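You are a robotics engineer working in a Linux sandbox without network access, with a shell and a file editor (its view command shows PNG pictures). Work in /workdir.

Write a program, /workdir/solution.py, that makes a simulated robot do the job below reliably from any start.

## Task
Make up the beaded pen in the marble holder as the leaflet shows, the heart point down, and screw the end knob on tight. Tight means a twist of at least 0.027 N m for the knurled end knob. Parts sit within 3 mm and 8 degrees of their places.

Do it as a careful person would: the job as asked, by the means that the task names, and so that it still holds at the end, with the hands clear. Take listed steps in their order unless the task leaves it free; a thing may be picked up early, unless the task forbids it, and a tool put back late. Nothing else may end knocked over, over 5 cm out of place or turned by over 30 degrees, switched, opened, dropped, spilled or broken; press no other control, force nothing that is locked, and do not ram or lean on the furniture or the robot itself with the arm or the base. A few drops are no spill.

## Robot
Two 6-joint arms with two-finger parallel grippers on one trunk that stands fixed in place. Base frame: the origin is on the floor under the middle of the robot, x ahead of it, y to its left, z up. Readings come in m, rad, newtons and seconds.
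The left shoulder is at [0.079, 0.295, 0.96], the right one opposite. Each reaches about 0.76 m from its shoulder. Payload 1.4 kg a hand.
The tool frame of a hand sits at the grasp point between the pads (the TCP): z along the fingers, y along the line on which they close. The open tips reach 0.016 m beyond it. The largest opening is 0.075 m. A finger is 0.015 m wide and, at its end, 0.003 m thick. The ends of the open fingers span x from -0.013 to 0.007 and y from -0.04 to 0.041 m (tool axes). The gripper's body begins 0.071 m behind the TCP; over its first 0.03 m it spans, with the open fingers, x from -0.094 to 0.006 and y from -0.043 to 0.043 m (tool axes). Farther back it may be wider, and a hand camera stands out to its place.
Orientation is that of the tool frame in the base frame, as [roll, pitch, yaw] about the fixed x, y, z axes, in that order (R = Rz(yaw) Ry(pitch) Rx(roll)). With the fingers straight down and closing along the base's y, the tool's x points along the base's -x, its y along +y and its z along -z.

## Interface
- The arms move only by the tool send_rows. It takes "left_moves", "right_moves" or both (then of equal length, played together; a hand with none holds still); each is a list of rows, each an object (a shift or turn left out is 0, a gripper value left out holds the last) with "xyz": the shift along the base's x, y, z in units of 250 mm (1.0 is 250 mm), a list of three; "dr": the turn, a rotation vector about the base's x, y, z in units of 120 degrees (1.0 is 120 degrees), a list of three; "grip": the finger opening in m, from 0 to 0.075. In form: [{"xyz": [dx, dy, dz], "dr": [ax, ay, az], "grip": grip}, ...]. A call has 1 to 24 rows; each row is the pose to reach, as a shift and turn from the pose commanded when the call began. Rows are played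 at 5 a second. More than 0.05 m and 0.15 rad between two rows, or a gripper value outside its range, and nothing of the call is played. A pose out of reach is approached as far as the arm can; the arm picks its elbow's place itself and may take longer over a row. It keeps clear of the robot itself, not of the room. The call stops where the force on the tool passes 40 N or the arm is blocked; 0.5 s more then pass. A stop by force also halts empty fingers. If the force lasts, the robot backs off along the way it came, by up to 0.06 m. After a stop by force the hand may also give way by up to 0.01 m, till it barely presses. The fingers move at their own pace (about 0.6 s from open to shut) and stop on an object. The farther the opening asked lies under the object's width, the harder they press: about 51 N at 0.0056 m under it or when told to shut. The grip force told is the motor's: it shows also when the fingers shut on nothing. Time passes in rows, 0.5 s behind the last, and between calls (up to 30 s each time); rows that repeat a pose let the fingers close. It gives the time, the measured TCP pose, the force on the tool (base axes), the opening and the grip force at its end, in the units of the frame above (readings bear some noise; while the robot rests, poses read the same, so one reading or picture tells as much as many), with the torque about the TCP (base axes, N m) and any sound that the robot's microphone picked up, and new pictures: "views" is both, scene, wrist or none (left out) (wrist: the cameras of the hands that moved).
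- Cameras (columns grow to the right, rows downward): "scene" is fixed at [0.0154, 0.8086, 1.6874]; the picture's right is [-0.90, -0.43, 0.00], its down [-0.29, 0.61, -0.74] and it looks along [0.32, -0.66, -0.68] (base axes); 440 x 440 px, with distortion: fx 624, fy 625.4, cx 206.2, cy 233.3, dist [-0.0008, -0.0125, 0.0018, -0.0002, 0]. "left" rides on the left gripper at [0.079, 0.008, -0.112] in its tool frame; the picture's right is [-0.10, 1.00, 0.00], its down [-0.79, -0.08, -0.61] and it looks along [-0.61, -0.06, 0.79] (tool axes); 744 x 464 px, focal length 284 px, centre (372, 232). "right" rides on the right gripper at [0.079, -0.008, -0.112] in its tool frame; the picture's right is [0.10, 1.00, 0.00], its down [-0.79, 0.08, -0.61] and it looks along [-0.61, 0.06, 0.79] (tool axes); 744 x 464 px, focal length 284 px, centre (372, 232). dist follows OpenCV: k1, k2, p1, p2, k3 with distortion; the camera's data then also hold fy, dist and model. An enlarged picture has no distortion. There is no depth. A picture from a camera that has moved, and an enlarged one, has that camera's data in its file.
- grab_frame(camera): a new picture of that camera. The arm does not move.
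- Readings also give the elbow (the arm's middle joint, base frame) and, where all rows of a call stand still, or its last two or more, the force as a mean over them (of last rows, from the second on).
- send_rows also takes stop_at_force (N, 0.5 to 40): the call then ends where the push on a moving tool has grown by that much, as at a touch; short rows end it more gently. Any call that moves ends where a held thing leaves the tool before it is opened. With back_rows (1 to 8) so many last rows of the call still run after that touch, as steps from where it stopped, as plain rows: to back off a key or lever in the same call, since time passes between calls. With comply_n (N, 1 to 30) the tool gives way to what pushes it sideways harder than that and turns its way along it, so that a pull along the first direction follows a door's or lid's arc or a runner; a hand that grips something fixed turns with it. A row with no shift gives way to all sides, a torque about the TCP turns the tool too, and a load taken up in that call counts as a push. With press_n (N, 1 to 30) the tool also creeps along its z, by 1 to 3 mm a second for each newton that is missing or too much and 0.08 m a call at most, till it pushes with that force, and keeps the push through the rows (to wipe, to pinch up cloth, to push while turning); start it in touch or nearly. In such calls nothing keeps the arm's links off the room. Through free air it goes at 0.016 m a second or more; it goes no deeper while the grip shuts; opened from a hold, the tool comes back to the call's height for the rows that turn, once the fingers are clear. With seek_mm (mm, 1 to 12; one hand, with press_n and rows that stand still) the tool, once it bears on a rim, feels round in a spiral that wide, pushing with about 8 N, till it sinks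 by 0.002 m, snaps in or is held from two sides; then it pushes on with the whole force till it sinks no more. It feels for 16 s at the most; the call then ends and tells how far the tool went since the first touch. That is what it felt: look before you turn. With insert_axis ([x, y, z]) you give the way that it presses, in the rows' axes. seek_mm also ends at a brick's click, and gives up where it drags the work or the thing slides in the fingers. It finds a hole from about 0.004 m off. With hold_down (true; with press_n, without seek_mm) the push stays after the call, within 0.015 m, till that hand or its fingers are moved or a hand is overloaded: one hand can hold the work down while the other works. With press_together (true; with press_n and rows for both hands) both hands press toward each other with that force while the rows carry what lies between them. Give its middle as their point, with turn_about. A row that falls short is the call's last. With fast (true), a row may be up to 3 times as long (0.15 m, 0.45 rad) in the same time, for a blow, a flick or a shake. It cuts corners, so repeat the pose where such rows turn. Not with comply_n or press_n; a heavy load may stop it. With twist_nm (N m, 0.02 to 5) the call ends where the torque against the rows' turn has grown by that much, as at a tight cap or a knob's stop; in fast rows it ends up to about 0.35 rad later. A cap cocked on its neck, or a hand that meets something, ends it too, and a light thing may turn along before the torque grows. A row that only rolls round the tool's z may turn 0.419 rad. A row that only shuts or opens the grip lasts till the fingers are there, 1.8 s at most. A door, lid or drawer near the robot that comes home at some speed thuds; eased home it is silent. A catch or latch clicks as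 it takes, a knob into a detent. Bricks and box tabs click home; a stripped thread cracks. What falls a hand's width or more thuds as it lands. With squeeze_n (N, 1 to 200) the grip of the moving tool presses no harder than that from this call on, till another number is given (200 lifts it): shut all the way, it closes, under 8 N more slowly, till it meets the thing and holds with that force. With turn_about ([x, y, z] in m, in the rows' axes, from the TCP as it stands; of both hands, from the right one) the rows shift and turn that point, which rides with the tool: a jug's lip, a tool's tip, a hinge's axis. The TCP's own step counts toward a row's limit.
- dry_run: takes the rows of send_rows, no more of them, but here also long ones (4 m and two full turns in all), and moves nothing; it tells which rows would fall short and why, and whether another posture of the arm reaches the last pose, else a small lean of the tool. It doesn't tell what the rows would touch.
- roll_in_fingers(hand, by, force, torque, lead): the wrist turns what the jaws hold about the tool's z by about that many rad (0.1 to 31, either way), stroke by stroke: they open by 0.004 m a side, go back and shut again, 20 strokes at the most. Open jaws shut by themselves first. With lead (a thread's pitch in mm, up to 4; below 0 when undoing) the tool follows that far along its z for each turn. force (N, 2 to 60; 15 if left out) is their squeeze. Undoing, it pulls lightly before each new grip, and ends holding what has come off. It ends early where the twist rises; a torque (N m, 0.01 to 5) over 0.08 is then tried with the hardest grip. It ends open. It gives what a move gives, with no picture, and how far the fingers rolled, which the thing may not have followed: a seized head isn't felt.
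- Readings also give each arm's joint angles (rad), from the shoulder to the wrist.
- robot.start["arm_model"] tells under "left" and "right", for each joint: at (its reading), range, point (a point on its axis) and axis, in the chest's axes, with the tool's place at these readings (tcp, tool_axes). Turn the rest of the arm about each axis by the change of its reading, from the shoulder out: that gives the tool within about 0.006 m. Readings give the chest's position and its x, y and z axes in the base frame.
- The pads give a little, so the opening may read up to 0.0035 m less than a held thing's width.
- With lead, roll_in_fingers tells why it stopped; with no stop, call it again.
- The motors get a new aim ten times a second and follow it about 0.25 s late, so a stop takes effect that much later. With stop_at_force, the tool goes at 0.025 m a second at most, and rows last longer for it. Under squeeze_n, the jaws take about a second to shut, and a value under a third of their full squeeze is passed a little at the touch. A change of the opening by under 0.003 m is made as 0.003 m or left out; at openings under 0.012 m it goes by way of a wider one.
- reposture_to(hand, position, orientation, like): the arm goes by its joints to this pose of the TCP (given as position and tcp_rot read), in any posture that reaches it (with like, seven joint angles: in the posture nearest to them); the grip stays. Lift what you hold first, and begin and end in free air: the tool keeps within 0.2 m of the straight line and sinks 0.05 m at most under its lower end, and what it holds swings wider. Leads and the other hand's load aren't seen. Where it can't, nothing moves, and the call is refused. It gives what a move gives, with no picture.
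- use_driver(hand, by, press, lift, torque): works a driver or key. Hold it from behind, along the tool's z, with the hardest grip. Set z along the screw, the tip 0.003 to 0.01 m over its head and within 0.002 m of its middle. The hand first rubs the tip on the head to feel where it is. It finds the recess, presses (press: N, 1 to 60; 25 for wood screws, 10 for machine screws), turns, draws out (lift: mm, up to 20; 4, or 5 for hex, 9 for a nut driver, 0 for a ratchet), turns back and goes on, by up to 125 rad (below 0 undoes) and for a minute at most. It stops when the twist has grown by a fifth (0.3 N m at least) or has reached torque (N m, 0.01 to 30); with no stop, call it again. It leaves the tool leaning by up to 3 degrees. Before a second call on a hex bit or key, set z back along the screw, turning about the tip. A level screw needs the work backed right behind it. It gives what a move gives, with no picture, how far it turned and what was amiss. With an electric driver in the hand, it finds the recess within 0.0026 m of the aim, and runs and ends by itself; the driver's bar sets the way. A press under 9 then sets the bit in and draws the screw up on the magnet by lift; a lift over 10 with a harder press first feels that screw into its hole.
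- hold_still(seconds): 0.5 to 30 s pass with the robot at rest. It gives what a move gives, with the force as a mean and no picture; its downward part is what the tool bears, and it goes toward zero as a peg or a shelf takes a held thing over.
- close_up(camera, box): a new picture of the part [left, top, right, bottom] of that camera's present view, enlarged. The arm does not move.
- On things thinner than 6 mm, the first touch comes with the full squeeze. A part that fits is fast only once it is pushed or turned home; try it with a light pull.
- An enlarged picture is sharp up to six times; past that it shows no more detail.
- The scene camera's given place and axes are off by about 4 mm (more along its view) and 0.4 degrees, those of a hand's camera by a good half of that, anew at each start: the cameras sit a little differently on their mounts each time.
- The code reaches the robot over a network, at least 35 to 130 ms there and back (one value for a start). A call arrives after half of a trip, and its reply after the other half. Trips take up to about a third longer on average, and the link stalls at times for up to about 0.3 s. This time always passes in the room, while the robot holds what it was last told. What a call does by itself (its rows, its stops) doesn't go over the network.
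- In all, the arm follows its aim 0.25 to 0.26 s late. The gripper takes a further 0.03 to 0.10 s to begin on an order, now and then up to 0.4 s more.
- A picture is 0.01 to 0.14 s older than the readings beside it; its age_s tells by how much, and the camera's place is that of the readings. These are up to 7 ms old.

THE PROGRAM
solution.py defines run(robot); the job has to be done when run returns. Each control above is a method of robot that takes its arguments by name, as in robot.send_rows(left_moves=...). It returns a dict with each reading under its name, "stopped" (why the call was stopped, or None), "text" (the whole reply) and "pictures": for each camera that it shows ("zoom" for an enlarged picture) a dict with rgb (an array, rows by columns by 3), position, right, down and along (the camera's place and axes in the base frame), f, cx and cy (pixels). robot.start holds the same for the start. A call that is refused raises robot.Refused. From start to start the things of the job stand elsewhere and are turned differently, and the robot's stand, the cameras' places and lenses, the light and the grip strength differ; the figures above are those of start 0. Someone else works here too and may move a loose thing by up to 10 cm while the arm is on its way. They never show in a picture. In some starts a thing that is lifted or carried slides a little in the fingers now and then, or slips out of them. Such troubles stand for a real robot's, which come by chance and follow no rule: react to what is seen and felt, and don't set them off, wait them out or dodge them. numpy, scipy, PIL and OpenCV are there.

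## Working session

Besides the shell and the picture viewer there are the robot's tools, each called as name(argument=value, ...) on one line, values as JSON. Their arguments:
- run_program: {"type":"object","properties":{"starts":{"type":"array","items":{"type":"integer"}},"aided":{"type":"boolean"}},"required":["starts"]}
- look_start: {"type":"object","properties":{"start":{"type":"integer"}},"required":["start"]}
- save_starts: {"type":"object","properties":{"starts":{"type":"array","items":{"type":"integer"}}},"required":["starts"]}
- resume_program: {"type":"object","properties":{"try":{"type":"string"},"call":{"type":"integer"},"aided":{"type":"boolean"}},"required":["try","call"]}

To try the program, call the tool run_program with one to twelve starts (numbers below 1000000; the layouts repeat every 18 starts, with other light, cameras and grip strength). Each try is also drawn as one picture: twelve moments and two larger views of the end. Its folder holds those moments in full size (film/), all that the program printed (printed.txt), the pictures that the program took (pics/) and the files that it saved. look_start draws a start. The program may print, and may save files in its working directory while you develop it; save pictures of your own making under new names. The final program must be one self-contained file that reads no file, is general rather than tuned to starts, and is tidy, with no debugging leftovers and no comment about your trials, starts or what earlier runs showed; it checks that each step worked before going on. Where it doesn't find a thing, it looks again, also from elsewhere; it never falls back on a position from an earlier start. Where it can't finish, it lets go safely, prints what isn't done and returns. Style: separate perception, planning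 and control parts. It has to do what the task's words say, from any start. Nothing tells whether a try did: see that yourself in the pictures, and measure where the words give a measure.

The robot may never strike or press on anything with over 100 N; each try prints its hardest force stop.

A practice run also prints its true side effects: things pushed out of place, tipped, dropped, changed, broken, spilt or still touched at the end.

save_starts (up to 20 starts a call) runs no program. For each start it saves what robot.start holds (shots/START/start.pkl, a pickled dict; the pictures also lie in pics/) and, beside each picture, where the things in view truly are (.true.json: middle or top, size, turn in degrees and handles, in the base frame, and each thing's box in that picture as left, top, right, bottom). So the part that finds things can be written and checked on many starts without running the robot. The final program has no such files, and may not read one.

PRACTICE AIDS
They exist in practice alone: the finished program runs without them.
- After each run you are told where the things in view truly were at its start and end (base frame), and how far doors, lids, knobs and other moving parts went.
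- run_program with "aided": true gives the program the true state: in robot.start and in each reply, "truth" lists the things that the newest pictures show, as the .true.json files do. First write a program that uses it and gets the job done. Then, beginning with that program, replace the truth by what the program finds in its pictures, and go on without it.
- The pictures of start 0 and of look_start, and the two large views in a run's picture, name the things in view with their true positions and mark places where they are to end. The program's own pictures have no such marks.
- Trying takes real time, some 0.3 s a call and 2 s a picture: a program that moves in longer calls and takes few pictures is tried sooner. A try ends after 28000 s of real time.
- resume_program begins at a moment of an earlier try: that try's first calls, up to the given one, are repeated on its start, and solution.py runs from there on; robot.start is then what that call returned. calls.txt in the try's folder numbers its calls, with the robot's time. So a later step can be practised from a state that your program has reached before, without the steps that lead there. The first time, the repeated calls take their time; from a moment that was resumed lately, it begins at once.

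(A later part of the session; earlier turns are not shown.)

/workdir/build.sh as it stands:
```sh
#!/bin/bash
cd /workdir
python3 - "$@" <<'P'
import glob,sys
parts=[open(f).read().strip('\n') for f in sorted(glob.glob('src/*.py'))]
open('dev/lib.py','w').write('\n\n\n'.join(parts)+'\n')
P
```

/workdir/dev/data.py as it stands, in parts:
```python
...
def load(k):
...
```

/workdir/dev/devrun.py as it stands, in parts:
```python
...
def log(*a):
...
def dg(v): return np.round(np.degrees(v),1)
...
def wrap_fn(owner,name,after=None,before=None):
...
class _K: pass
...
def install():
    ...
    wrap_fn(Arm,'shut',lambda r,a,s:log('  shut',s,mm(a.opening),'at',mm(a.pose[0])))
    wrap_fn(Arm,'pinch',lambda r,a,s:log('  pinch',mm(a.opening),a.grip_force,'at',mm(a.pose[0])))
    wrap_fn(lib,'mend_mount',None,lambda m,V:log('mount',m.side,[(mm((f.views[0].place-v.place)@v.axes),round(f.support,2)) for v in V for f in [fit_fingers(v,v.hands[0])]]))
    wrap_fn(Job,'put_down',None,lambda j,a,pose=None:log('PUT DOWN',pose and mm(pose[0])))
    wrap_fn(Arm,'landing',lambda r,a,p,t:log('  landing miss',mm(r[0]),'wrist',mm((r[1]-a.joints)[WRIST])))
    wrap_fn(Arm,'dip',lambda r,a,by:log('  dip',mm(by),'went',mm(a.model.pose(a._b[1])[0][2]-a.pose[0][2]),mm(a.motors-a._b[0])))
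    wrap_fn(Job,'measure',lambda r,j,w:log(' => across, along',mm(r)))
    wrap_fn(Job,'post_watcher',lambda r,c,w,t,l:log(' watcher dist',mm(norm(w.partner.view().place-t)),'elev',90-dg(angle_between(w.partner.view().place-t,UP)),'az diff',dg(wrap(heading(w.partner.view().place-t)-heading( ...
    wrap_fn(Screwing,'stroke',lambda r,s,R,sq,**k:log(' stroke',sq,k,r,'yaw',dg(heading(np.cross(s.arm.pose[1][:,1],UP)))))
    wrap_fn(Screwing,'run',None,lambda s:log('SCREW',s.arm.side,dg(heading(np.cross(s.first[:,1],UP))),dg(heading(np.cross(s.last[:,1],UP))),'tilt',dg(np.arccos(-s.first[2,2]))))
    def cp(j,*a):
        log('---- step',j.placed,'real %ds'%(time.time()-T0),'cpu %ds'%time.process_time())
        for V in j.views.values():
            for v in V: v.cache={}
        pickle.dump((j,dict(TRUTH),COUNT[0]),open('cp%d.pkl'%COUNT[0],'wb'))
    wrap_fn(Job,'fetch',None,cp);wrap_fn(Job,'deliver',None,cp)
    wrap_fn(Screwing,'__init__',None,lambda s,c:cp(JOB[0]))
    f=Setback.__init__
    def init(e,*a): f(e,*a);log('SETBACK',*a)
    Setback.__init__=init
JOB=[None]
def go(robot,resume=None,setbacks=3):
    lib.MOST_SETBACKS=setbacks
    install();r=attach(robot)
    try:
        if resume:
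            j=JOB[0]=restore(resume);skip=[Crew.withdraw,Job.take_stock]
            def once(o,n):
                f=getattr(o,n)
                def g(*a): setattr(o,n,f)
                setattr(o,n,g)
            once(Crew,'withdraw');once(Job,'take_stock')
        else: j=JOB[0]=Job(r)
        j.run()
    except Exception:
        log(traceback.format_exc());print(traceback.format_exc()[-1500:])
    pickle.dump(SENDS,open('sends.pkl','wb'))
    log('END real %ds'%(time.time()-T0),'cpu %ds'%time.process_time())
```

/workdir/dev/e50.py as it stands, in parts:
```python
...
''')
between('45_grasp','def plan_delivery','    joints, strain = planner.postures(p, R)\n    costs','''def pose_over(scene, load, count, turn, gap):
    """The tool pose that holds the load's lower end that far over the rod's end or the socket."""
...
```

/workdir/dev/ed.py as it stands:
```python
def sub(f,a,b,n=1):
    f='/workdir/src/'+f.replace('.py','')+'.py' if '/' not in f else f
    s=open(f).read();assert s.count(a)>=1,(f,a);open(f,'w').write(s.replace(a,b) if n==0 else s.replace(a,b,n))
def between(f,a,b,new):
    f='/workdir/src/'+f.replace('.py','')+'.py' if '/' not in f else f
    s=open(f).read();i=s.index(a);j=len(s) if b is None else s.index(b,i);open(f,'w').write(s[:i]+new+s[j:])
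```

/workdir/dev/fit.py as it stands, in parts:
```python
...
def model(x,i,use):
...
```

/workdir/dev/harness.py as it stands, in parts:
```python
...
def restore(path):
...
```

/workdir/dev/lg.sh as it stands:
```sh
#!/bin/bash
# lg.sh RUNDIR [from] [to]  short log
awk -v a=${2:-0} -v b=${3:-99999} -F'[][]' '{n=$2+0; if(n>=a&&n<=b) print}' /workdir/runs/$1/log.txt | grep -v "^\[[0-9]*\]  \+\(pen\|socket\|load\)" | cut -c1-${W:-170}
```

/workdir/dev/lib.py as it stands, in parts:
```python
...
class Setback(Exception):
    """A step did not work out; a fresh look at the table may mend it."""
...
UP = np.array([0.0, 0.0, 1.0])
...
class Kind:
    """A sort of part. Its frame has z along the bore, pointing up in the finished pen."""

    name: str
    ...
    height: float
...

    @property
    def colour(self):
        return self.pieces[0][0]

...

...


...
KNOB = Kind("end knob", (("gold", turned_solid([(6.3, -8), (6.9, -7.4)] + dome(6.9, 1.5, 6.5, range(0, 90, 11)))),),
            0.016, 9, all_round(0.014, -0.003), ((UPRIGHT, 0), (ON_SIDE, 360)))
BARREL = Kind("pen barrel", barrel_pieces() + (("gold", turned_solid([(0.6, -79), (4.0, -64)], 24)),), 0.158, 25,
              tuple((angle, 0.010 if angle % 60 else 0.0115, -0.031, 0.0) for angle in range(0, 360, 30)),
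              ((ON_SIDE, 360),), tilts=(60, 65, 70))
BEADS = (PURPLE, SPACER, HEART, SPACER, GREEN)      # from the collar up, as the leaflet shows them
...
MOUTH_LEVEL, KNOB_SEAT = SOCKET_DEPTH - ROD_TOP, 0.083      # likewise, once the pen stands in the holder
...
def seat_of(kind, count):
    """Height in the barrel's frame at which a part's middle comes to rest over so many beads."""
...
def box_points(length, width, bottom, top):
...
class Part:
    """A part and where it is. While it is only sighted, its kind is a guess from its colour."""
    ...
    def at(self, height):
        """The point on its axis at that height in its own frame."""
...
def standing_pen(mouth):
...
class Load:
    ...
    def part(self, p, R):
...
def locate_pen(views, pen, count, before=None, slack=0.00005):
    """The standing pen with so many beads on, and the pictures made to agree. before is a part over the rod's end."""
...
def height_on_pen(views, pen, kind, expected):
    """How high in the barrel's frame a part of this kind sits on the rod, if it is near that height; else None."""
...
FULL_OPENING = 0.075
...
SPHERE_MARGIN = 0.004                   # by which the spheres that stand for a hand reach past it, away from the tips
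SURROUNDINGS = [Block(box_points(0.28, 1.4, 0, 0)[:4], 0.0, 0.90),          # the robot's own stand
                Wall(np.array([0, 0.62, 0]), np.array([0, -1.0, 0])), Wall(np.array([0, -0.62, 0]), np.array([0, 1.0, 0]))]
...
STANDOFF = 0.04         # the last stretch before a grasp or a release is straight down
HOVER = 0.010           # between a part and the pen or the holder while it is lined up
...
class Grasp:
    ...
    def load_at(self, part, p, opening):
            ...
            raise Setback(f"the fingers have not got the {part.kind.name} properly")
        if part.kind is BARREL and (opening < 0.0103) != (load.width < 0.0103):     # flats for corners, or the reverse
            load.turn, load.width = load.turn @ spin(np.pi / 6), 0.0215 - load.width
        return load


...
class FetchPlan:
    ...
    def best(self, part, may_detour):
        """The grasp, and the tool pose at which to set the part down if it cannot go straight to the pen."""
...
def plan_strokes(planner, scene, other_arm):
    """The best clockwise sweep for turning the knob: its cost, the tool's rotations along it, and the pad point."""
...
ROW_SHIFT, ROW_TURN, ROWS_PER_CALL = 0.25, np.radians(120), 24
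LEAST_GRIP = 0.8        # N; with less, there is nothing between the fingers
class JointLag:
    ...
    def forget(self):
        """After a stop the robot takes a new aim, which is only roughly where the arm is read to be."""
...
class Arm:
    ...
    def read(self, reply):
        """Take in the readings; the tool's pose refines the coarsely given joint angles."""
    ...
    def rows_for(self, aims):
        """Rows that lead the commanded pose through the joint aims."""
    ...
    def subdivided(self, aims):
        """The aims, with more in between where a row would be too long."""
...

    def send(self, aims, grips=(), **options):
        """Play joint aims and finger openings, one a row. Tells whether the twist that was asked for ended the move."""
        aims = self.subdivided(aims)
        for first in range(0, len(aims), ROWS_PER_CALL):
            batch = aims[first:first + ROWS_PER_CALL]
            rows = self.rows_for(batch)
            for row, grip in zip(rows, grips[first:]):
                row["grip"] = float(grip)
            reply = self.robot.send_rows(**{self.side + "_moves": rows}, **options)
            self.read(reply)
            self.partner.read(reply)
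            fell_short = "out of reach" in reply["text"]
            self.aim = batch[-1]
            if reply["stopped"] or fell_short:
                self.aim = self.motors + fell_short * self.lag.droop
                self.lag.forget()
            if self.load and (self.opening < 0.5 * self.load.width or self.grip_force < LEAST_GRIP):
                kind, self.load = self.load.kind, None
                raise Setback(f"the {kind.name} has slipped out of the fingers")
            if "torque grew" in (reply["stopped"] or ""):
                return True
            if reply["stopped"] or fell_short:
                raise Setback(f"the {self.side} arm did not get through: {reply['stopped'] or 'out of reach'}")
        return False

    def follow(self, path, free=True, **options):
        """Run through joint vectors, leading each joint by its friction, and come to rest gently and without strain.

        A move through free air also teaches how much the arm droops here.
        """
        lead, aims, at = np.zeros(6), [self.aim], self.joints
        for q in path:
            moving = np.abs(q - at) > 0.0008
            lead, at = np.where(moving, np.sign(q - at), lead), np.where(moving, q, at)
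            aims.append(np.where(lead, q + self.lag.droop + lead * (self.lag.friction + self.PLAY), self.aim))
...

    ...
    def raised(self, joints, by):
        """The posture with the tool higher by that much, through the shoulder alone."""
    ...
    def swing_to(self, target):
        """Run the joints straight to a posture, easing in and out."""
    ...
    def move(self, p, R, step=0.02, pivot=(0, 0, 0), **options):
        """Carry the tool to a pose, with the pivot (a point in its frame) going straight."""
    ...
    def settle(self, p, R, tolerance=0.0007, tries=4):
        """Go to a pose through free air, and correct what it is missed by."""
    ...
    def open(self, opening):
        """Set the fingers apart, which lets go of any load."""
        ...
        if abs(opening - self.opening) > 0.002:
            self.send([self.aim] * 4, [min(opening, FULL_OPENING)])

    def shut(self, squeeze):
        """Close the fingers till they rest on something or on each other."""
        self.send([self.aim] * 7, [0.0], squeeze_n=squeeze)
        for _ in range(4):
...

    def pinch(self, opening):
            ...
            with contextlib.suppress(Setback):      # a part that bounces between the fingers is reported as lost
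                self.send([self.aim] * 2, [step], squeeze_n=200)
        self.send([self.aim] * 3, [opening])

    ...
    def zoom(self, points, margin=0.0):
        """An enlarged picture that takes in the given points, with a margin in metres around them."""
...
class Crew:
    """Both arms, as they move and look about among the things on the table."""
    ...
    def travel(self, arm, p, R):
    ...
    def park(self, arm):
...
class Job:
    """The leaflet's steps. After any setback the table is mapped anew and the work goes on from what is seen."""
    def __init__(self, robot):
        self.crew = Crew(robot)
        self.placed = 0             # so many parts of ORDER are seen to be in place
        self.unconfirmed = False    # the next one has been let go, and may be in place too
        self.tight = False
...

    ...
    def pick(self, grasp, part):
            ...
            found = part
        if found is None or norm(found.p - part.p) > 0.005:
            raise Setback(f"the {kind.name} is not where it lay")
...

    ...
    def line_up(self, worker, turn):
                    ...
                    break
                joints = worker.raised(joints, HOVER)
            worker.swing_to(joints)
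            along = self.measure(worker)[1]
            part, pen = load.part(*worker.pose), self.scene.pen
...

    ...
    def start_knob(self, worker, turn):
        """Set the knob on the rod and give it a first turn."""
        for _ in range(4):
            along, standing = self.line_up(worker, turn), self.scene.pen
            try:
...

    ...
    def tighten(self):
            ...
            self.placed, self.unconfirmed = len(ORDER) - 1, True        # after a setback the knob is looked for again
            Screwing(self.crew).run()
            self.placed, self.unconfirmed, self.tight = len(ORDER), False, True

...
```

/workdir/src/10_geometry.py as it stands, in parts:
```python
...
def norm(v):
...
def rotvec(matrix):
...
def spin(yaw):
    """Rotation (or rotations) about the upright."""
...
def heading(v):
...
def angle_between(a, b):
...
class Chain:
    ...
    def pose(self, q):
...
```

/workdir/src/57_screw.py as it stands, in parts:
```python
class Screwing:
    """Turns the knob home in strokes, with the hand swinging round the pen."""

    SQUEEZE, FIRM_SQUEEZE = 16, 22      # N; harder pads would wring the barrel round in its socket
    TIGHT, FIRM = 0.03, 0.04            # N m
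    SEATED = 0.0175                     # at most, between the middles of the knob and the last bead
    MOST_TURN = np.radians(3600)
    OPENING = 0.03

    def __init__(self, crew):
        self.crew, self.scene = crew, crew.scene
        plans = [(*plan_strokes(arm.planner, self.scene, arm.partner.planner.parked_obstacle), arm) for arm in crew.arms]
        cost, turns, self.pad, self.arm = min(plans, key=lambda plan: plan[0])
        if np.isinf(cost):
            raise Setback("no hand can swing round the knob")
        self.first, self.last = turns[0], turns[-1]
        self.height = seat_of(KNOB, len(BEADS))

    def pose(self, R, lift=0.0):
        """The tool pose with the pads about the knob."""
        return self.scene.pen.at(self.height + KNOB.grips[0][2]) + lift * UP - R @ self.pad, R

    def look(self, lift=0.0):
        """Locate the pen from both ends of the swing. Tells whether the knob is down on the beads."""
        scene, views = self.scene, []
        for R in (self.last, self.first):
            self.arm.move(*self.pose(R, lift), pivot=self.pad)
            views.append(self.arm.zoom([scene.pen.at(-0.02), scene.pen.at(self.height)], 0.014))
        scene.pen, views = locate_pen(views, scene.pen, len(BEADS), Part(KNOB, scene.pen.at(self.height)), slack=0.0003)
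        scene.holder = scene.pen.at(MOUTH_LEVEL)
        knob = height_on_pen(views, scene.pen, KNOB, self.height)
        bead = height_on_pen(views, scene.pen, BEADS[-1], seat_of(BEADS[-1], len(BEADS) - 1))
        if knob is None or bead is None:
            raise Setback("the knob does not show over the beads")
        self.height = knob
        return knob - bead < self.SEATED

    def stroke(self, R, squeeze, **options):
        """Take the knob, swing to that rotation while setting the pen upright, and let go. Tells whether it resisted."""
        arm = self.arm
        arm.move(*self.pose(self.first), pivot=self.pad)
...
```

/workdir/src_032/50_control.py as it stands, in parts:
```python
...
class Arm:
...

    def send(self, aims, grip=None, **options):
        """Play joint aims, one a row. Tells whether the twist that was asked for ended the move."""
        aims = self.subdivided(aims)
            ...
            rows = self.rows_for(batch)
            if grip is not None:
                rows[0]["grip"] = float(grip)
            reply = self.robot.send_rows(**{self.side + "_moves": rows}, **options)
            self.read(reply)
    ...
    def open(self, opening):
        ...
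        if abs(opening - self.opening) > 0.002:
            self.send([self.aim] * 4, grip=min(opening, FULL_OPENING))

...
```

```bash
cd /workdir; ls runs/042_start79; cat runs/042_start79/printed.txt
```

```text
c
calls.txt
cp125.pkl
cp159.pkl
cp174.pkl
cp207.pkl
cp224.pkl
cp257.pkl
cp284.pkl
cp317.pkl
cp340.pkl
cp373.pkl
cp411.pkl
cp452.pkl
cp63.pkl
cp82.pkl
cp99.pkl
film
film.png
log.txt
pics
printed.txt
sends.pkl
solution.py
v
The pen is made up and its knob is tight.
```

```bash
cd /workdir/dev; python3 - <<'E'
import pickle,numpy as np
np.set_printoptions(precision=1,suppress=True,linewidth=200)
S=pickle.load(open('/workdir/runs/042_start74/sends.pkl','rb'))
for s in S:
    if 468<=s[0]<=490 and s[1]=='left':
        print(s[0],'from',1000*s[2],'\n   want',None if s[11] is None else 1000*s[11][0][-1],'\n   aim',1000*s[6][-2],'\n   mot',1000*s[7],'droop',1000*s[5][:,0],'fric',1000*s[5][:,1])
E
cd ..; for s in 65 69 70 71 74 75 77 79 81 82 84; do echo -n "$s: "; grep "stroke" runs/042_start$s/log.txt | awk '{printf "%s%s ", $3, ($(NF-2)=="True"?"T":"f")}'; grep "height end" runs/042_start$s/log.txt | tail -1 | cut -c1-40; done
```

```text
468 from [ 418.7  626.  2127.5 -417.4 1502.8  -78.7] 
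   want None 
   aim [ 418.2  634.5 2127.6 -425.6 1505.3  -79.1] 
   mot [ 418.6  625.9 2127.6 -417.4 1502.8  -78.8] droop [ 0.1 -3.1 -2.9  1.  -1.9  2. ] fric [ 6.2 15.3  6.1  5.   3.6  5.2]
469 from [ 418.6  625.9 2127.6 -417.4 1502.8  -78.8] 
   want [ 421.1  500.3 2112.8 -276.7 1504.6  -78.1] 
   aim [ 418.2  481.4 2103.7 -270.2 1505.3  -79.1] 
   mot [ 418.4  498.4 2113.6 -274.2 1502.8  -79.4] droop [ 0.1 -3.1 -2.9  1.  -1.9  2. ] fric [ 6.2 15.3  6.1  5.   3.6  5.2]
470 from [ 418.4  498.4 2113.6 -274.2 1502.8  -79.4] 
   want [ 435.5  454.7 1311.   583.6 1716.8  221.7] 
   aim [ 444.2  435.8 1302.   590.1 1720.3  229.6] 
   mot [ 436.2  449.2 1314.   581.  1710.9  223.5] droop [ 0.1 -3.1 -2.9  1.  -1.9  2. ] fric [ 6.2 15.3  6.1  5.   3.6  5.2]
471 from [ 436.2  449.2 1314.   581.  1710.9  223.5] 
   want [ 431.5  681.2 1111.6  555.2 1714.2  218.5] 
   aim [ 424.5  698.2 1099.6  553.5 1725.4  213.6] 
   mot [ 430.1  684.3 1103.3  559.8 1720.2  216.7] droop [ 1.8  1.5 -5.7  3.9  4.5  0.9] fric [ 6.3 15.   6.3  5.2  4.9  5.2]
478 from [ 430.2  684.3 1103.   559.7 1720.2  216.7] 
   want [ 429.7  664.8 1238.   409.4 1706.5  223.8] 
   aim [ 421.6  649.7 1245.4  402.7 1701.   231. ] 
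   mot [ 426.9  674.1 1245.   415.7 1709.3  223.2] droop [ 1.  -0.3  1.6  0.5  0.9  1.7] fric [ 6.6 14.3  5.8  6.7  4.6  4.8]
483 from [ 426.9  674.1 1245.   415.7 1709.3  223.2] 
   want [ 432.6  626.5 1312.2  339.  1720.4  217.1] 
   aim [ 442.9  602.3 1312.9  326.3 1726.9  213.7] 
   mot [ 435.9  627.4 1311.2  346.1 1723.9  220.3] droop [ 1.3 -6.6 -2.6 -4.9 -1.7  2.5] fric [ 6.6 17.1  3.2  7.2  6.5  5.2]
488 from [ 435.9  627.4 1311.2  346.1 1723.9  220.3] 
   want [ 433.4  648.9 1311.2  346.6 1722.1  221. ] 
   aim [ 438.3  659.1 1310.6  331.4 1722.4  217.3] 
   mot [ 437.3  648.3 1311.8  339.7 1723.3  220.3] droop [  0.8  -7.6  -1.9 -10.4  -2.7   0.2] fric [ 6.3 17.3  3.3  7.7  5.9  6.4]
489 from [ 437.3  648.3 1311.8  339.7 1723.3  220.3] 
   want None 
   aim [ 438.3  647.  1310.6  331.4 1722.4  217.3] 
   mot [ 435.4  648.4 1312.3  338.9 1720.6  218.7] droop [  0.8  -7.6  -1.9 -10.4  -2.7   0.2] fric [ 6.3 17.3  3.3  7.7  5.9  6.4]
490 from [ 435.4  648.4 1312.3  338.9 1720.6  218.7] 
   want [ 434.8  633.4 1236.2  430.1 1722.1  219.4] 
   aim [ 438.3  608.  1231.   427.8 1722.4  217.3] 
   mot [ 436.9  627.7 1239.   418.9 1723.6  218.4] droop [  0.8  -7.6  -1.9 -10.4  -2.7   0.2] fric [ 6.3 17.3  3.3  7.7  5.9  6.4]
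65: 16f 16f 16f 16f 16f 16f 16f 16f 16f 16f 16f 16f 16f 16f 16f 16f 16f 16f 16f 16f 16f 16f 16T 16T 22T [646]  height end knob 82.9 expected 83.
69: 16f 16f 16f 16f 16f 16f 16f 16f 16f 16f 16f 16f 16f 16f 16f 16f 16f 16f 16f 16f 16f 16T 16T 22T [636]  height end knob 82.8 expected 82.
70: 16f 16f 16f 16f 16f 16f 16f 16f 16f 16f 16f 16f 16f 16f 16f 16f 16f 16f 16f 16f 16f 16T 16T 22T 9f [849]  height end knob 82.7 expected 82.
71: 16f 16f 16f 16f 16f 16f 16f 16f 16f 16f 16f 16f 16f 16f 16f 16f 16f 16f 16f 16f 16f 16T 16T 22T 9f 9f [781]  height end knob 82.6 expected 82.
74: 16f 16f 16f 16f 16T 16f 16f 16f 16f 16f 16f 16f 16f 16f 16f 16T 16f 16f 16f 16f 16f 16f 16f 16f 16T 16T 22T 9f [813]  height end knob 82.9 expected 82.
75: 16f 16f 16f 16f 16f 16f 16f 16f 16f 16f 16f 16f 16f 16f 16f 16f 16f 16f 16f 16f 16f 16T 16T 22T [607]  height end knob 83.1 expected 83.
77: 16f 16f 16f 16T 16f 16T 16f 16f 16T 16f 16T 16f 16T 16f 16f 16T 16T 16f 16f 16f 16f 16f 16T 16f 16T 16T 22f 9f 9f 9f [813]  height end knob 83.4 expected 83.
79: 16f 16f 16f 16T 16f 16T 16f 16f 16f 16f 16f 16f 16f 16T 16f 16T 16f 16T 16T 22f [638]  height end knob 83.3 expected 83.
81: 16f 16f 16f 16f 16f 16f 16f 16f 16f 16f 16f 16f 16f 16f 16f 16f 16f 16f 16f 16f 16f 16T 16T 22T [675]  height end knob 82.6 expected 82.
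82: 16f 16f 16f 16f 16f 16f 16f 16f 16f 16f 16f 16f 16f 16f 16f 16f 16f 16f 16f 16f 16f 16T 16T 22T 9f 9f 9f 9f [718]  height end knob 82.5 expected 82.
84: 16f 16f 16f 16f 16f 16f 16f 16f 16f 16f 16f 16f 16f 16f 16f 16f 16f 16f 16f 16f 16f 16T 16T 22T 9f [722]  height end knob 82.8 expected 82.
```

```bash
cd /workdir; for d in runs/039_* runs/040_* runs/041_*; do grep -q stroke $d/log.txt || continue; echo -n "${d:5}: "; grep "stroke\|SETBACK\|SCREW" $d/log.txt | sed -n '/SCREW/,$p' | awk '/SCREW/{printf "[%s %s]",$3,$NF;next} /SETBACK/{printf "!";next} {if($3==9) printf "u"; else printf "%s%s", ($3==22?" F":""), ($(NF-2)=="True"?"T":".")}'; echo -n "   gaps "; grep "height end\|height green" $d/log.txt | sed -n '/height end/,$p' | awk '/end knob/{k=$5} /green/{printf "%.1f ",k-$5}'; echo; done
```

```text
040_start47: [right 40.0]......................TT FT   gaps 20.0 19.2 18.0 17.0 16.9 16.8 
040_start49: [left 20.0].....................TT FTu   gaps 19.6 18.7 17.9 17.1 16.7 16.9 16.8 
040_start50: [left 10.0].....................TT FTu   gaps 19.5 18.8 17.9 17.0 16.8 16.8 16.8 
040_start51: [left 30.0].....................TT FT   gaps 19.6 19.1 18.1 17.1 17.0 17.0 
040_start52: [left 30.0].....................TT FT   gaps 19.6 19.2 18.2 17.2 17.0 17.1 
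040_start53: [left 10.0].....................TT FTu   gaps 19.4 18.5 17.6 16.6 16.4 16.5 16.4 
041_start54: [left 10.0]......................TT FT   gaps 19.7 18.9 17.9 17.0 16.9 16.9 
041_start55: [left 30.0]......................TT FT   gaps 19.8 19.0 18.0 17.1 16.9 16.9 
041_start57: [left 20.0].....................TT FT   gaps 19.5 19.1 18.1 17.1 16.9 16.9 
041_start58: [left 10.0].....................TT FT   gaps 19.5 18.7 17.6 16.7 16.6 16.5 
041_start59: [left 40.0].....................TT FTuu   gaps 20.1 19.0 18.2 17.1 16.9 16.6 17.1 16.7 
041_start60: [left 20.0].....................TT FT   gaps 19.5 18.9 18.0 17.0 16.8 16.9 
041_start61: [left 50.0]T![right 50.0]![right 60.0]............T...T.T...T.T.TT FTu   gaps 19.8 -66.1 19.9 18.5 17.5 17.1 16.7 16.6 16.7 
041_start62: [left 20.0].....................TT FTuu   gaps 19.5 18.8 17.9 17.0 16.7 16.8 16.6 16.6 
041_start63: [left 20.0]......................TT FT   gaps 19.5 18.7 18.0 17.0 16.8 16.8 
041_start64: [left 10.0].....................TT FTu   gaps 19.5 18.6 17.7 16.8 16.7 16.7 16.6 
041_start66: [left 10.0].....................TT FTu   gaps 19.5 18.6 17.7 16.8 16.7 16.6 16.5 grep: runs/039_start41/log.txt: No such file or directory
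```

```bash
cd /workdir/dev; python3 - <<'E'
import pickle,numpy as np,glob
np.set_printoptions(precision=2,suppress=True,linewidth=200)
for d in sorted(glob.glob('/workdir/runs/04[012]_*')+glob.glob('/workdir/runs/03[4-9]_*')):
    try: S=pickle.load(open(d+'/sends.pkl','rb'))
    except: continue
    if not S: continue
    s=max(S,key=lambda s:s[7][2])
    if s[7][2]>2.25: print(d[-11:],s[0],s[1],s[7],sum(t[7][2]>2.25 for t in S))
E
grep -l "out of reach" ../runs/0[34]*/log.txt
```

```text
038_start39 215 left [0.33 0.06 2.43 0.17 1.73 0.33] 11
038_start41 266 left [ 0.89  0.41  2.49 -0.57  2.52  0.58] 4
038_start42 208 left [-0.01 -0.03  2.59 -0.05  1.8   0.48] 16
038_start44 223 left [0.27 0.01 2.48 0.43 2.23 1.32] 18
040_start43 124 right [ 0.56 -0.08  2.4  -0.22  1.12 -0.22] 12
040_start45 67 left [ 0.41 -0.14  2.61  0.19  1.22 -0.62] 7
040_start46 347 right [ 0.85 -0.18  2.54 -0.17  0.77 -0.43] 20
040_start47 401 left [ 0.77 -0.1   2.53 -0.5   1.75  0.07] 14
040_start48 102 left [ 0.16  0.42  2.69 -1.21  1.32 -0.09] 31
040_start49 62 left [ 0.11  0.16  2.45 -0.23  1.68  0.06] 14
040_start50 184 left [ 0.32  0.02  2.54 -0.28  1.6  -0.06] 22
040_start51 311 right [0.54 0.11 2.42 0.12 2.18 0.9 ] 3
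040_start52 74 left [ 0.   -0.    2.5   0.13  1.28 -0.46] 26
040_start53 376 right [ 0.87 -0.18  2.55 -0.24  0.79 -0.46] 23
041_start54 85 left [ 0.44  0.39  2.75 -0.96  2.35  0.5 ] 17
041_start55 316 left [ 0.35  0.17  2.54 -0.32  1.92  0.42] 11
041_start56 13 left [ 0.27 -0.3   2.29  0.73  1.26  0.1 ] 2
041_start57 273 right [ 0.6  -0.17  2.46 -0.39  1.14 -0.2 ] 9
041_start58 218 left [-0.25 -0.45  2.55  0.98  0.44 -1.49] 22
041_start59 37 right [ 0.28 -0.31  2.29  0.73  1.27  0.1 ] 2
041_start60 207 left [-0.01 -0.03  2.58 -0.05  1.81  0.49] 14
041_start61 131 right [ 0.55 -0.08  2.4  -0.23  1.11 -0.21] 13
041_start62 252 left [0.48 0.   2.51 0.09 1.91 0.59] 16
041_start63 187 left [ 0.52 -0.5   2.5   0.08  1.96  0.2 ] 21
041_start64 226 right [ 0.85 -0.18  2.55 -0.18  0.77 -0.43] 18
041_start66 88 left [ 0.    0.47  2.58 -0.92  0.84 -0.42] 12
042_start65 117 left [ 0.77 -0.1   2.54 -0.5   1.75  0.07] 18
042_start69 323 right [ 0.34  0.01  2.39  0.3   1.38 -0.4 ] 3
042_start70 248 left [ 0.02 -0.07  2.61 -0.03  1.85  0.4 ] 33
042_start71 118 left [-0.37 -0.6   2.51  0.6   1.16 -0.67] 31
042_start73 170 left [ 0.37 -0.41  2.44  0.09  1.13 -0.15] 9
042_start74 295 left [ 0.95  0.35  2.53 -0.64  2.56  0.7 ] 4
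042_start75 80 left [ 0.13 -0.12  2.46 -0.22  1.18 -0.16] 12
042_start77 206 left [ 0.64  0.19  2.57 -0.53  2.08  0.31] 6
042_start79 287 left [ 0.82 -0.15  2.58 -0.51  1.77  0.06] 14
042_start81 69 left [ 0.4  -0.13  2.6   0.2   1.22 -0.61] 18
042_start82 320 right [ 0.85 -0.18  2.55 -0.17  0.78 -0.43] 21
042_start84 85 left [-0.    0.47  2.59 -0.96  0.83 -0.41] 19
../runs/040_start53/log.txt
../runs/042_start71/log.txt
```

```bash
cd /workdir/dev; export OMP_NUM_THREADS=1; cat > q8.py <<'E'
from q1 import *
np.set_printoptions(precision=3,suppress=True)
for d in sorted(glob.glob('/workdir/runs/04[012]_*')):
    try: S=pickle.load(open(d+'/sends.pkl','rb'))
    except: continue
    cps=sorted(glob.glob(d+'/cp*.pkl'))
    if not cps: continue
    j=pickle.load(open(cps[0],'rb'))[0];best=[]
    for A in j.crew.arms:
        ss=[s for s in S if s[1]==A.side];q=np.array([s[7] for s in ss])
        p,R=A.model.chain.pose(q);cam=p+R@A.model.mount_place
        low=np.where(cam[:,2]<0.95,cam[:,0],9);k=low.argmin();best.append((low[k],A.side,ss[k][0],cam[k],p[k],A.planner.gap(q[k],SURROUNDINGS[:1],0.03)))
    b=min(best,key=lambda b:b[0])
    if b[0]<0.24: print(d[-11:],*b[1:])
E
python3 q8.py; grep -n "out of reach" ../runs/040_start53/log.txt;  W=150 ./lg.sh 040_start53 255 290
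```

```text
040_start43 right 196 [ 0.232 -0.023  0.834] [ 0.359 -0.072  0.83 ] 0.04
040_start45 left 64 [0.204 0.118 0.905] [0.331 0.112 0.851] 0.029050455935302096
040_start46 left 271 [0.205 0.22  0.934] [0.314 0.156 0.885] 0.04
040_start48 right 242 [ 0.228 -0.247  0.94 ] [ 0.263 -0.188  0.822] 0.04
040_start49 left 261 [0.201 0.102 0.883] [ 0.282 -0.003  0.849] 0.03081935365431778
040_start50 right 83 [0.21  0.026 0.847] [0.314 0.109 0.864] 0.03880946396984083
040_start52 right 125 [0.205 0.009 0.904] [0.305 0.1   0.934] 0.03548382009002162
040_start53 left 263 [0.181 0.126 0.872] [0.288 0.081 0.795] 0.00893547950179898
041_start54 right 461 [0.221 0.034 0.949] [0.324 0.128 0.977] 0.04
041_start58 left 266 [0.213 0.343 0.918] [0.242 0.211 0.942] 0.04
041_start61 right 202 [ 0.231 -0.021  0.832] [ 0.358 -0.071  0.827] 0.04
041_start62 left 252 [0.221 0.174 0.882] [0.346 0.189 0.838] 0.04
041_start63 left 166 [ 0.212 -0.018  0.828] [0.346 0.015 0.833] 0.038222846368272494
041_start64 left 262 [0.209 0.228 0.942] [0.314 0.157 0.888] 0.04
041_start66 right 297 [ 0.224 -0.068  0.882] [0.318 0.035 0.842] 0.04
042_start65 left 171 [0.205 0.008 0.897] [ 0.313 -0.069  0.929] 0.0352441636163909
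042_start70 right 219 [ 0.173 -0.231  0.949] [ 0.263 -0.188  0.851] 0.0391032022049832
042_start71 left 278 [0.181 0.123 0.882] [0.287 0.079 0.811] 0.008279464392347134
042_start73 right 387 [ 0.234 -0.043  0.94 ] [ 0.335 -0.103  0.864] 0.04
042_start74 left 295 [0.237 0.059 0.807] [0.369 0.078 0.842] 0.04
042_start75 right 299 [ 0.199 -0.019  0.921] [0.303 0.072 0.936] 0.03250482311823304
042_start81 left 65 [0.213 0.091 0.915] [0.32  0.066 0.829] 0.04
042_start82 left 291 [0.21  0.218 0.942] [0.319 0.154 0.887] 0.04
97:[262] SETBACK the left arm did not get through: out of reach
[261]  relocate [56, 58, 261] [1.1 1. 0.1] heart bead [282.7 100.2 747.6] ax[ 0. -0.] yaw163 T-off [-13.3  0.2 -2.4] yaw 163 tilt 0 [1, 1, 0.98]
[262] SETBACK the left arm did not get through: out of reach
```

```bash
cd /workdir/dev; cat > e51.py <<'E'
from ed import *
sub('40_plan','box_points(0.28, 1.4, 0, 0)','box_points(0.31, 1.4, 0, 0)')
sub('60_job','norm(found.p - part.p) > 0.005','norm(found.p - part.p) > 0.010')
sub('45_grasp','''        if part.kind is BARREL and (opening < 0.0103) != (load.width < 0.0103):     # flats for corners, or the reverse
            load.turn, load.width = load.turn @ spin(np.pi / 6), 0.0215 - load.width
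        return load
''','''        return load
''')
sub('17_obstacles','''    @property
    def overhang(self):''','''    def felt_as(self, opening):
        """The opening tells whether the six-sided barrel is held by its flats or by its corners."""
        if self.kind is BARREL and (opening < 0.0103) != (self.width < 0.0103):
            self.turn, self.width = self.turn @ spin(np.pi / 6), 0.0215 - self.width

    @property
    def overhang(self):''')
between('50_control','    def send(self','    def follow(self','''    def send(self, aims, grips=(), **options):
        """Play joint aims and finger openings, one a row. Tells whether the twist that was asked for ended the move."""
        aims = self.subdivided(aims)
        while len(aims):
            batch, aims = aims[:ROWS_PER_CALL], aims[ROWS_PER_CALL:]
            rows = self.rows_for(batch)
            for row, grip in zip(rows, grips):
                row["grip"] = float(grip)
            reply = self.robot.send_rows(**{self.side + "_moves": rows}, **options)
            self.read(reply)
            self.partner.read(reply)
            fell_short = "out of reach" in reply["text"]
            self.aim, stopped = batch[-1], reply["stopped"] or "out of reach" * fell_short
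            if stopped:
                self.aim = self.motors + fell_short * self.lag.droop
                self.lag.forget()
            self.feel_load()
            if "torque grew" in stopped:
                return True
            if "left the tool" in stopped and self.load:        # it has only shifted between the pads
                rest = np.vstack([batch[1 + norm(batch - self.aim).argmin():], aims])
                aims = self.subdivided(rest) if len(rest) else rest
            elif stopped:
                raise Setback(f"the {self.side} arm did not get through: {stopped}")
        return False

    def feel_load(self):
        if self.load and (self.opening < 0.5 * self.load.width or self.grip_force < LEAST_GRIP):
            kind, self.load = self.load.kind, None
            raise Setback(f"the {kind.name} has slipped out of the fingers")
        if self.load:
            self.load.felt_as(self.opening)

''')
sub('60_job','''                joints = worker.raised(joints, HOVER)
            worker.swing_to(joints)
''','''                worker.swing_to(worker.raised(joints, 1.7 * HOVER))
                joints = worker.raised(joints, HOVER)
            worker.swing_to(joints)
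''')
open('/workdir/src/57_screw.py','w').write('''class Screwing:
    """Turns the knob home in strokes, with the hand swinging round the pen.

    The joints' friction can pass for a twist. So the knob is first run down its whole thread, with pads that are
    light enough to slip on it at the end, and only then pulled tight by the twist that is felt.
    """

    THREAD = 6.4 * 2 * np.pi            # a little more than the knob can turn
    SQUEEZE, FIRM_SQUEEZE = 16, 22      # N; harder pads would wring the barrel round in its socket
    TIGHT, FIRM = 0.03, 0.04            # N m
    SEATED = 0.0175                     # at most, between the middles of the knob and the last bead
    OPENING = 0.03

    def __init__(self, crew):
        self.crew, self.turned = crew, 0.0
        self.arm = self.first = self.last = self.pad = self.height = None

    def plan(self):
        """Choose the hand and its swing."""
        plans = [(*plan_strokes(arm.planner, self.crew.scene, arm.partner.planner.parked_obstacle), arm)
                 for arm in self.crew.arms]
        cost, turns, self.pad, self.arm = min(plans, key=lambda plan: plan[0])
        if np.isinf(cost):
            raise Setback("no hand can swing round the knob")
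        self.first, self.last, self.height = turns[0], turns[-1], seat_of(KNOB, len(BEADS))

    def pose(self, R, lift=0.0):
        """The tool pose with the pads about the knob."""
        return self.crew.scene.pen.at(self.height + KNOB.grips[0][2]) + lift * UP - R @ self.pad, R

    def look(self, lift=0.0):
        """Locate the pen from both ends of the swing. Tells whether the knob is down on the beads."""
        scene, views = self.crew.scene, []
        for R in (self.last, self.first):
            self.arm.move(*self.pose(R, lift), pivot=self.pad)
            views.append(self.arm.zoom([scene.pen.at(-0.02), scene.pen.at(self.height)], 0.014))
        scene.pen, views = locate_pen(views, scene.pen, len(BEADS), Part(KNOB, scene.pen.at(self.height)), slack=0.0003)
        scene.holder = scene.pen.at(MOUTH_LEVEL)
        knob = height_on_pen(views, scene.pen, KNOB, self.height)
        bead = height_on_pen(views, scene.pen, BEADS[-1], seat_of(BEADS[-1], len(BEADS) - 1))
        if knob is None or bead is None:
            raise Setback("the knob does not show over the beads")
        self.height = knob
        return knob - bead < self.SEATED

    def stroke(self, R, squeeze, **options):
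        """Take the knob, swing to that rotation while setting the pen upright, and let go. Tells whether it resisted."""
        arm, scene = self.arm, self.crew.scene
        arm.move(*self.pose(self.first), pivot=self.pad)
        arm.settle(*self.pose(self.first), tolerance=0.0012, tries=3)
        arm.shut(squeeze)
        if not 0.010 < arm.opening < 0.0155:
            raise Setback("the fingers have missed the knob")
        scene.pen = standing_pen(scene.holder)
        resisted = arm.move(*self.pose(R), pivot=self.pad, free=False, **options)
        arm.open(self.OPENING)
        return resisted

    def run(self):
        self.plan()
        self.crew.park(self.arm.partner)
        self.arm.open(self.OPENING)
        self.crew.travel(self.arm, *self.pose(self.last, STANDOFF))
        self.look(0.03)
        self.run_down()
        self.pull_tight()
        self.set_upright()

    def run_down(self):
        swing = norm(rotvec(self.last @ self.first.T))
        for count in range(1, 1 + int(np.ceil((self.THREAD - self.turned) / swing))):
            self.stroke(self.last, KNOB.squeeze)
            self.turned += swing
            if count % 6 == 0:
                self.look()

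    def pull_tight(self):
        """Go on till the knob has stood the twist twice running and is seen to be down; then pull it up firmly."""
        stood = 0
        for count in range(1, 19):
            stood = stood + 1 if self.stroke(self.last, self.SQUEEZE, twist_nm=self.TIGHT) else 0
            if (stood >= 2 or count % 6 == 0) and self.look() and stood >= 2:
                self.stroke(self.last, self.FIRM_SQUEEZE, twist_nm=self.FIRM)
                return
        raise Setback("the knob does not come tight")

    def set_upright(self):
        for _ in range(4):
            self.look()
            if angle_between(self.crew.scene.pen.axis, UP) < np.radians(0.9):
                return
            self.stroke(self.first, KNOB.squeeze)
''')
sub('60_job','''        self.crew = Crew(robot)
''','''        self.crew = Crew(robot)
        self.screwing = Screwing(self.crew)
''')
sub('60_job','            Screwing(self.crew).run()','            self.screwing.run()')
sub('60_job','''        """Set the knob on the rod and give it a first turn."""
''','''        """Set the knob on the rod and give it a first turn."""
        self.screwing.turned = 0.0
''')
sub('/workdir/dev/devrun.py',"wrap_fn(Screwing,'run',None,lambda s:log('SCREW'","wrap_fn(Screwing,'plan',lambda r,s:log('SCREW'")
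sub('/workdir/dev/devrun.py',"wrap_fn(Screwing,'__init__',None,lambda s,c:cp(JOB[0]))","wrap_fn(Screwing,'run',None,lambda s:cp(JOB[0]))")
sub('/workdir/dev/devrun.py',"j=JOB[0]=restore(resume);skip=[Crew.withdraw,Job.take_stock]","j=JOB[0]=restore(resume);j.screwing=getattr(j,'screwing',None) or Screwing(j.crew)")
sub('/workdir/dev/devrun.py',"r,'yaw',dg(heading(np.cross(s.arm.pose[1][:,1],UP)))))","r,'yaw',dg(heading(np.cross(s.arm.pose[1][:,1],UP))),[(n[:5],t['yaw'],t['centre'][2]) for n in ('marble pen holder','pen barrel','knurled end knob') for t in TRUTH.get(n,[])]))")
E
PYTHONPATH=. python3 e51.py; cd ..; ./build.sh; cat dev/harness.py | head -70
```

```text
import sys,os,pickle,time
sys.path.insert(0,'/workdir/dev')
from lib import *
import lib
np.set_printoptions(precision=1,suppress=True,linewidth=170)
REAL=[None];TRUTH={};COUNT=[0]
class Proxy:
    def __getattr__(s,n):
        if n.startswith('__'): raise AttributeError(n)
        a=getattr(REAL[0],n)
        if not callable(a) or isinstance(a,type): return a
        def f(**k):
            r=a(**k);COUNT[0]+=1;note(r)
            return r
        return f
def note(r):
    T=r.get('truth')
    if T:
        names={t['name'] for t in T}
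        for n in names: TRUTH[n]=[t for t in T if t['name']==n]
def attach(robot):
    REAL[0]=robot;note(robot.start);return Proxy()
def checkpoint(name,state):
    pickle.dump((state,TRUTH,COUNT[0]),open(name+'.pkl','wb'));print('checkpoint',name,'call',COUNT[0])
def restore(path):
    state,T,n=pickle.load(open(path,'rb'));TRUTH.update(T);COUNT[0]=n;return state
def save(v,name):
    cv2.imwrite(name+'.png',np.rot90(v.rgb,2)[...,::-1]);pickle.dump((v,dict(TRUTH)),open(name+'.view','wb'))
def sheet(files,out='/workdir/a.png',cols=2,scale=1.0):
    ims=[cv2.imread(f) if isinstance(f,str) else f for f in files]
    ims=[cv2.resize(i,(int(744*scale),int(464*scale)),interpolation=cv2.INTER_AREA) for i in ims]
    for i,f in zip(ims,files):
        if isinstance(f,str): cv2.putText(i,os.path.basename(f)[:-4],(4,14),0,0.5,(0,255,255))
    while len(ims)%cols: ims.append(ims[0]*0)
    cv2.imwrite(out,np.vstack([np.hstack(ims[i:i+cols]) for i in range(0,len(ims),cols)]))
def ld(n):
    v,T=pickle.load(open(n if n.endswith('.view') else n+'.view','rb'))
    if not hasattr(v,'other_hand'):
        v.other_hand=getattr(v,'other',None) if v.model.side=='right' else None
        v.model.white=np.array([0.02,0.04])
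    v.update();return v,T
def draw(v,pieces,p,R,shift=(0,0),im=None,like=None):
    if im is None:
        im=v.rgb[...,::-1].copy() if like is None else cv2.cvtColor((likeness(v,like)*255).astype(np.uint8),cv2.COLOR_GRAY2BGR)
    for c,X,u,n in outline(v,pieces,p,R):
        for a in u+shift: cv2.circle(im,tuple(np.round((a-.5)*16).astype(int)),12,(255,255,0),-1,cv2.LINE_AA,4)
    return im
def up(im): return np.rot90(im,2).copy()
```

```bash
cd /workdir/dev; cat > e52.py <<'E'
from ed import *
sub('50_control','''    def send(self, aims, grips=(), **options):
        """Play joint aims and finger openings, one a row. Tells whether the twist that was asked for ended the move."""''','''    def send(self, aims, grip=None, **options):
        """Play joint aims, one a row, and a finger opening. Tells whether the twist that was asked for ended the move."""''')
sub('50_control','''            for row, grip in zip(rows, grips):
                row["grip"] = float(grip)
''','''            if grip is not None:
                rows[0]["grip"] = float(grip)
''')
sub('50_control','[min(opening, FULL_OPENING)])','min(opening, FULL_OPENING))')
sub('50_control','[self.aim] * 7, [0.0],','[self.aim] * 7, 0.0,')
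sub('50_control','[self.aim] * 2, [step],','[self.aim] * 2, step,')
sub('50_control','[self.aim] * 3, [opening])','[self.aim] * 3, opening)')
E
PYTHONPATH=. python3 e52.py; cd ..; ./build.sh; cat > solution.py <<'E'
import sys
sys.path.insert(0,'/workdir/dev')
import devrun
def run(robot):
    devrun.go(robot,resume='/workdir/runs/042_start79/cp452.pkl',setbacks=3)
E
```

```text
(no output)
```

resume_program(try="042_start79", call=452, aided=true)

```text
start 79: the program ran to its end; ended at 1591 s after 277 calls; force stops 0; side effects: none; picture: runs/043_start79/film.png
truly, at the start (base frame, m): marble pen holder middle [0.546, -0.025, 0.762], turned -69.0 degrees; pen barrel middle [0.537, 0.163, 0.761], turned 125.0 degrees; purple bead middle [0.425, -0.029, 0.747], turned 131.0 degrees; gold spacer middle [0.424, 0.044, 0.744], turned 38.0 degrees; heart bead middle [0.366, -0.129, 0.75], turned 56.0 degrees; gold spacer middle [0.48, 0.062, 0.744], turned 120.0 degrees; green bead middle [0.568, -0.18, 0.747], turned 85.0 degrees; knurled end knob middle [0.515, -0.156, 0.747], turned -78.0 degrees; bead board middle [0.457, -0.169, 0.748], turned -80.0 degrees; washi dispenser middle [0.487, -0.32, 0.78], turned -90.0 degrees; pen rest middle [0.521, 0.187, 0.75], turned -55.0 degrees; leaflet middle [0.694, -0.002, 0.883], turned -89.0 degrees; leaflet middle [0.703, -0.45, 0.883], turned -90.0 degrees
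truly, at the end (base frame, m): marble pen holder middle [0.546, -0.025, 0.762], turned -70.0 degrees; pen barrel middle [0.547, -0.025, 0.827], turned -76.0 degrees; purple bead middle [0.546, -0.025, 0.843], turned 131.0 degrees; gold spacer middle [0.547, -0.025, 0.882], turned 11.0 degrees; heart bead middle [0.547, -0.025, 0.868], turned 22.0 degrees; gold spacer middle [0.547, -0.025, 0.854], turned 78.0 degrees; green bead middle [0.547, -0.025, 0.893], turned 90.0 degrees; knurled end knob middle [0.547, -0.025, 0.91], turned -126.0 degrees; washi dispenser middle [0.487, -0.32, 0.78], turned -90.0 degrees; purple washi roll middle [0.454, -0.623, 0.767], turned 0.0 degrees; bead board middle [0.454, -0.17, 0.748], turned -80.0 degrees; roll rest middle [0.455, -0.65, 0.745], turned -90.0 degrees; green washi roll middle [0.454, -0.678, 0.767], turned 0.0 degrees; pen rest middle [0.521, 0.187, 0.75], turned -55.0 degrees
Setback: the end knob is not to be seen
The pen is made up and its knob is tight.
```

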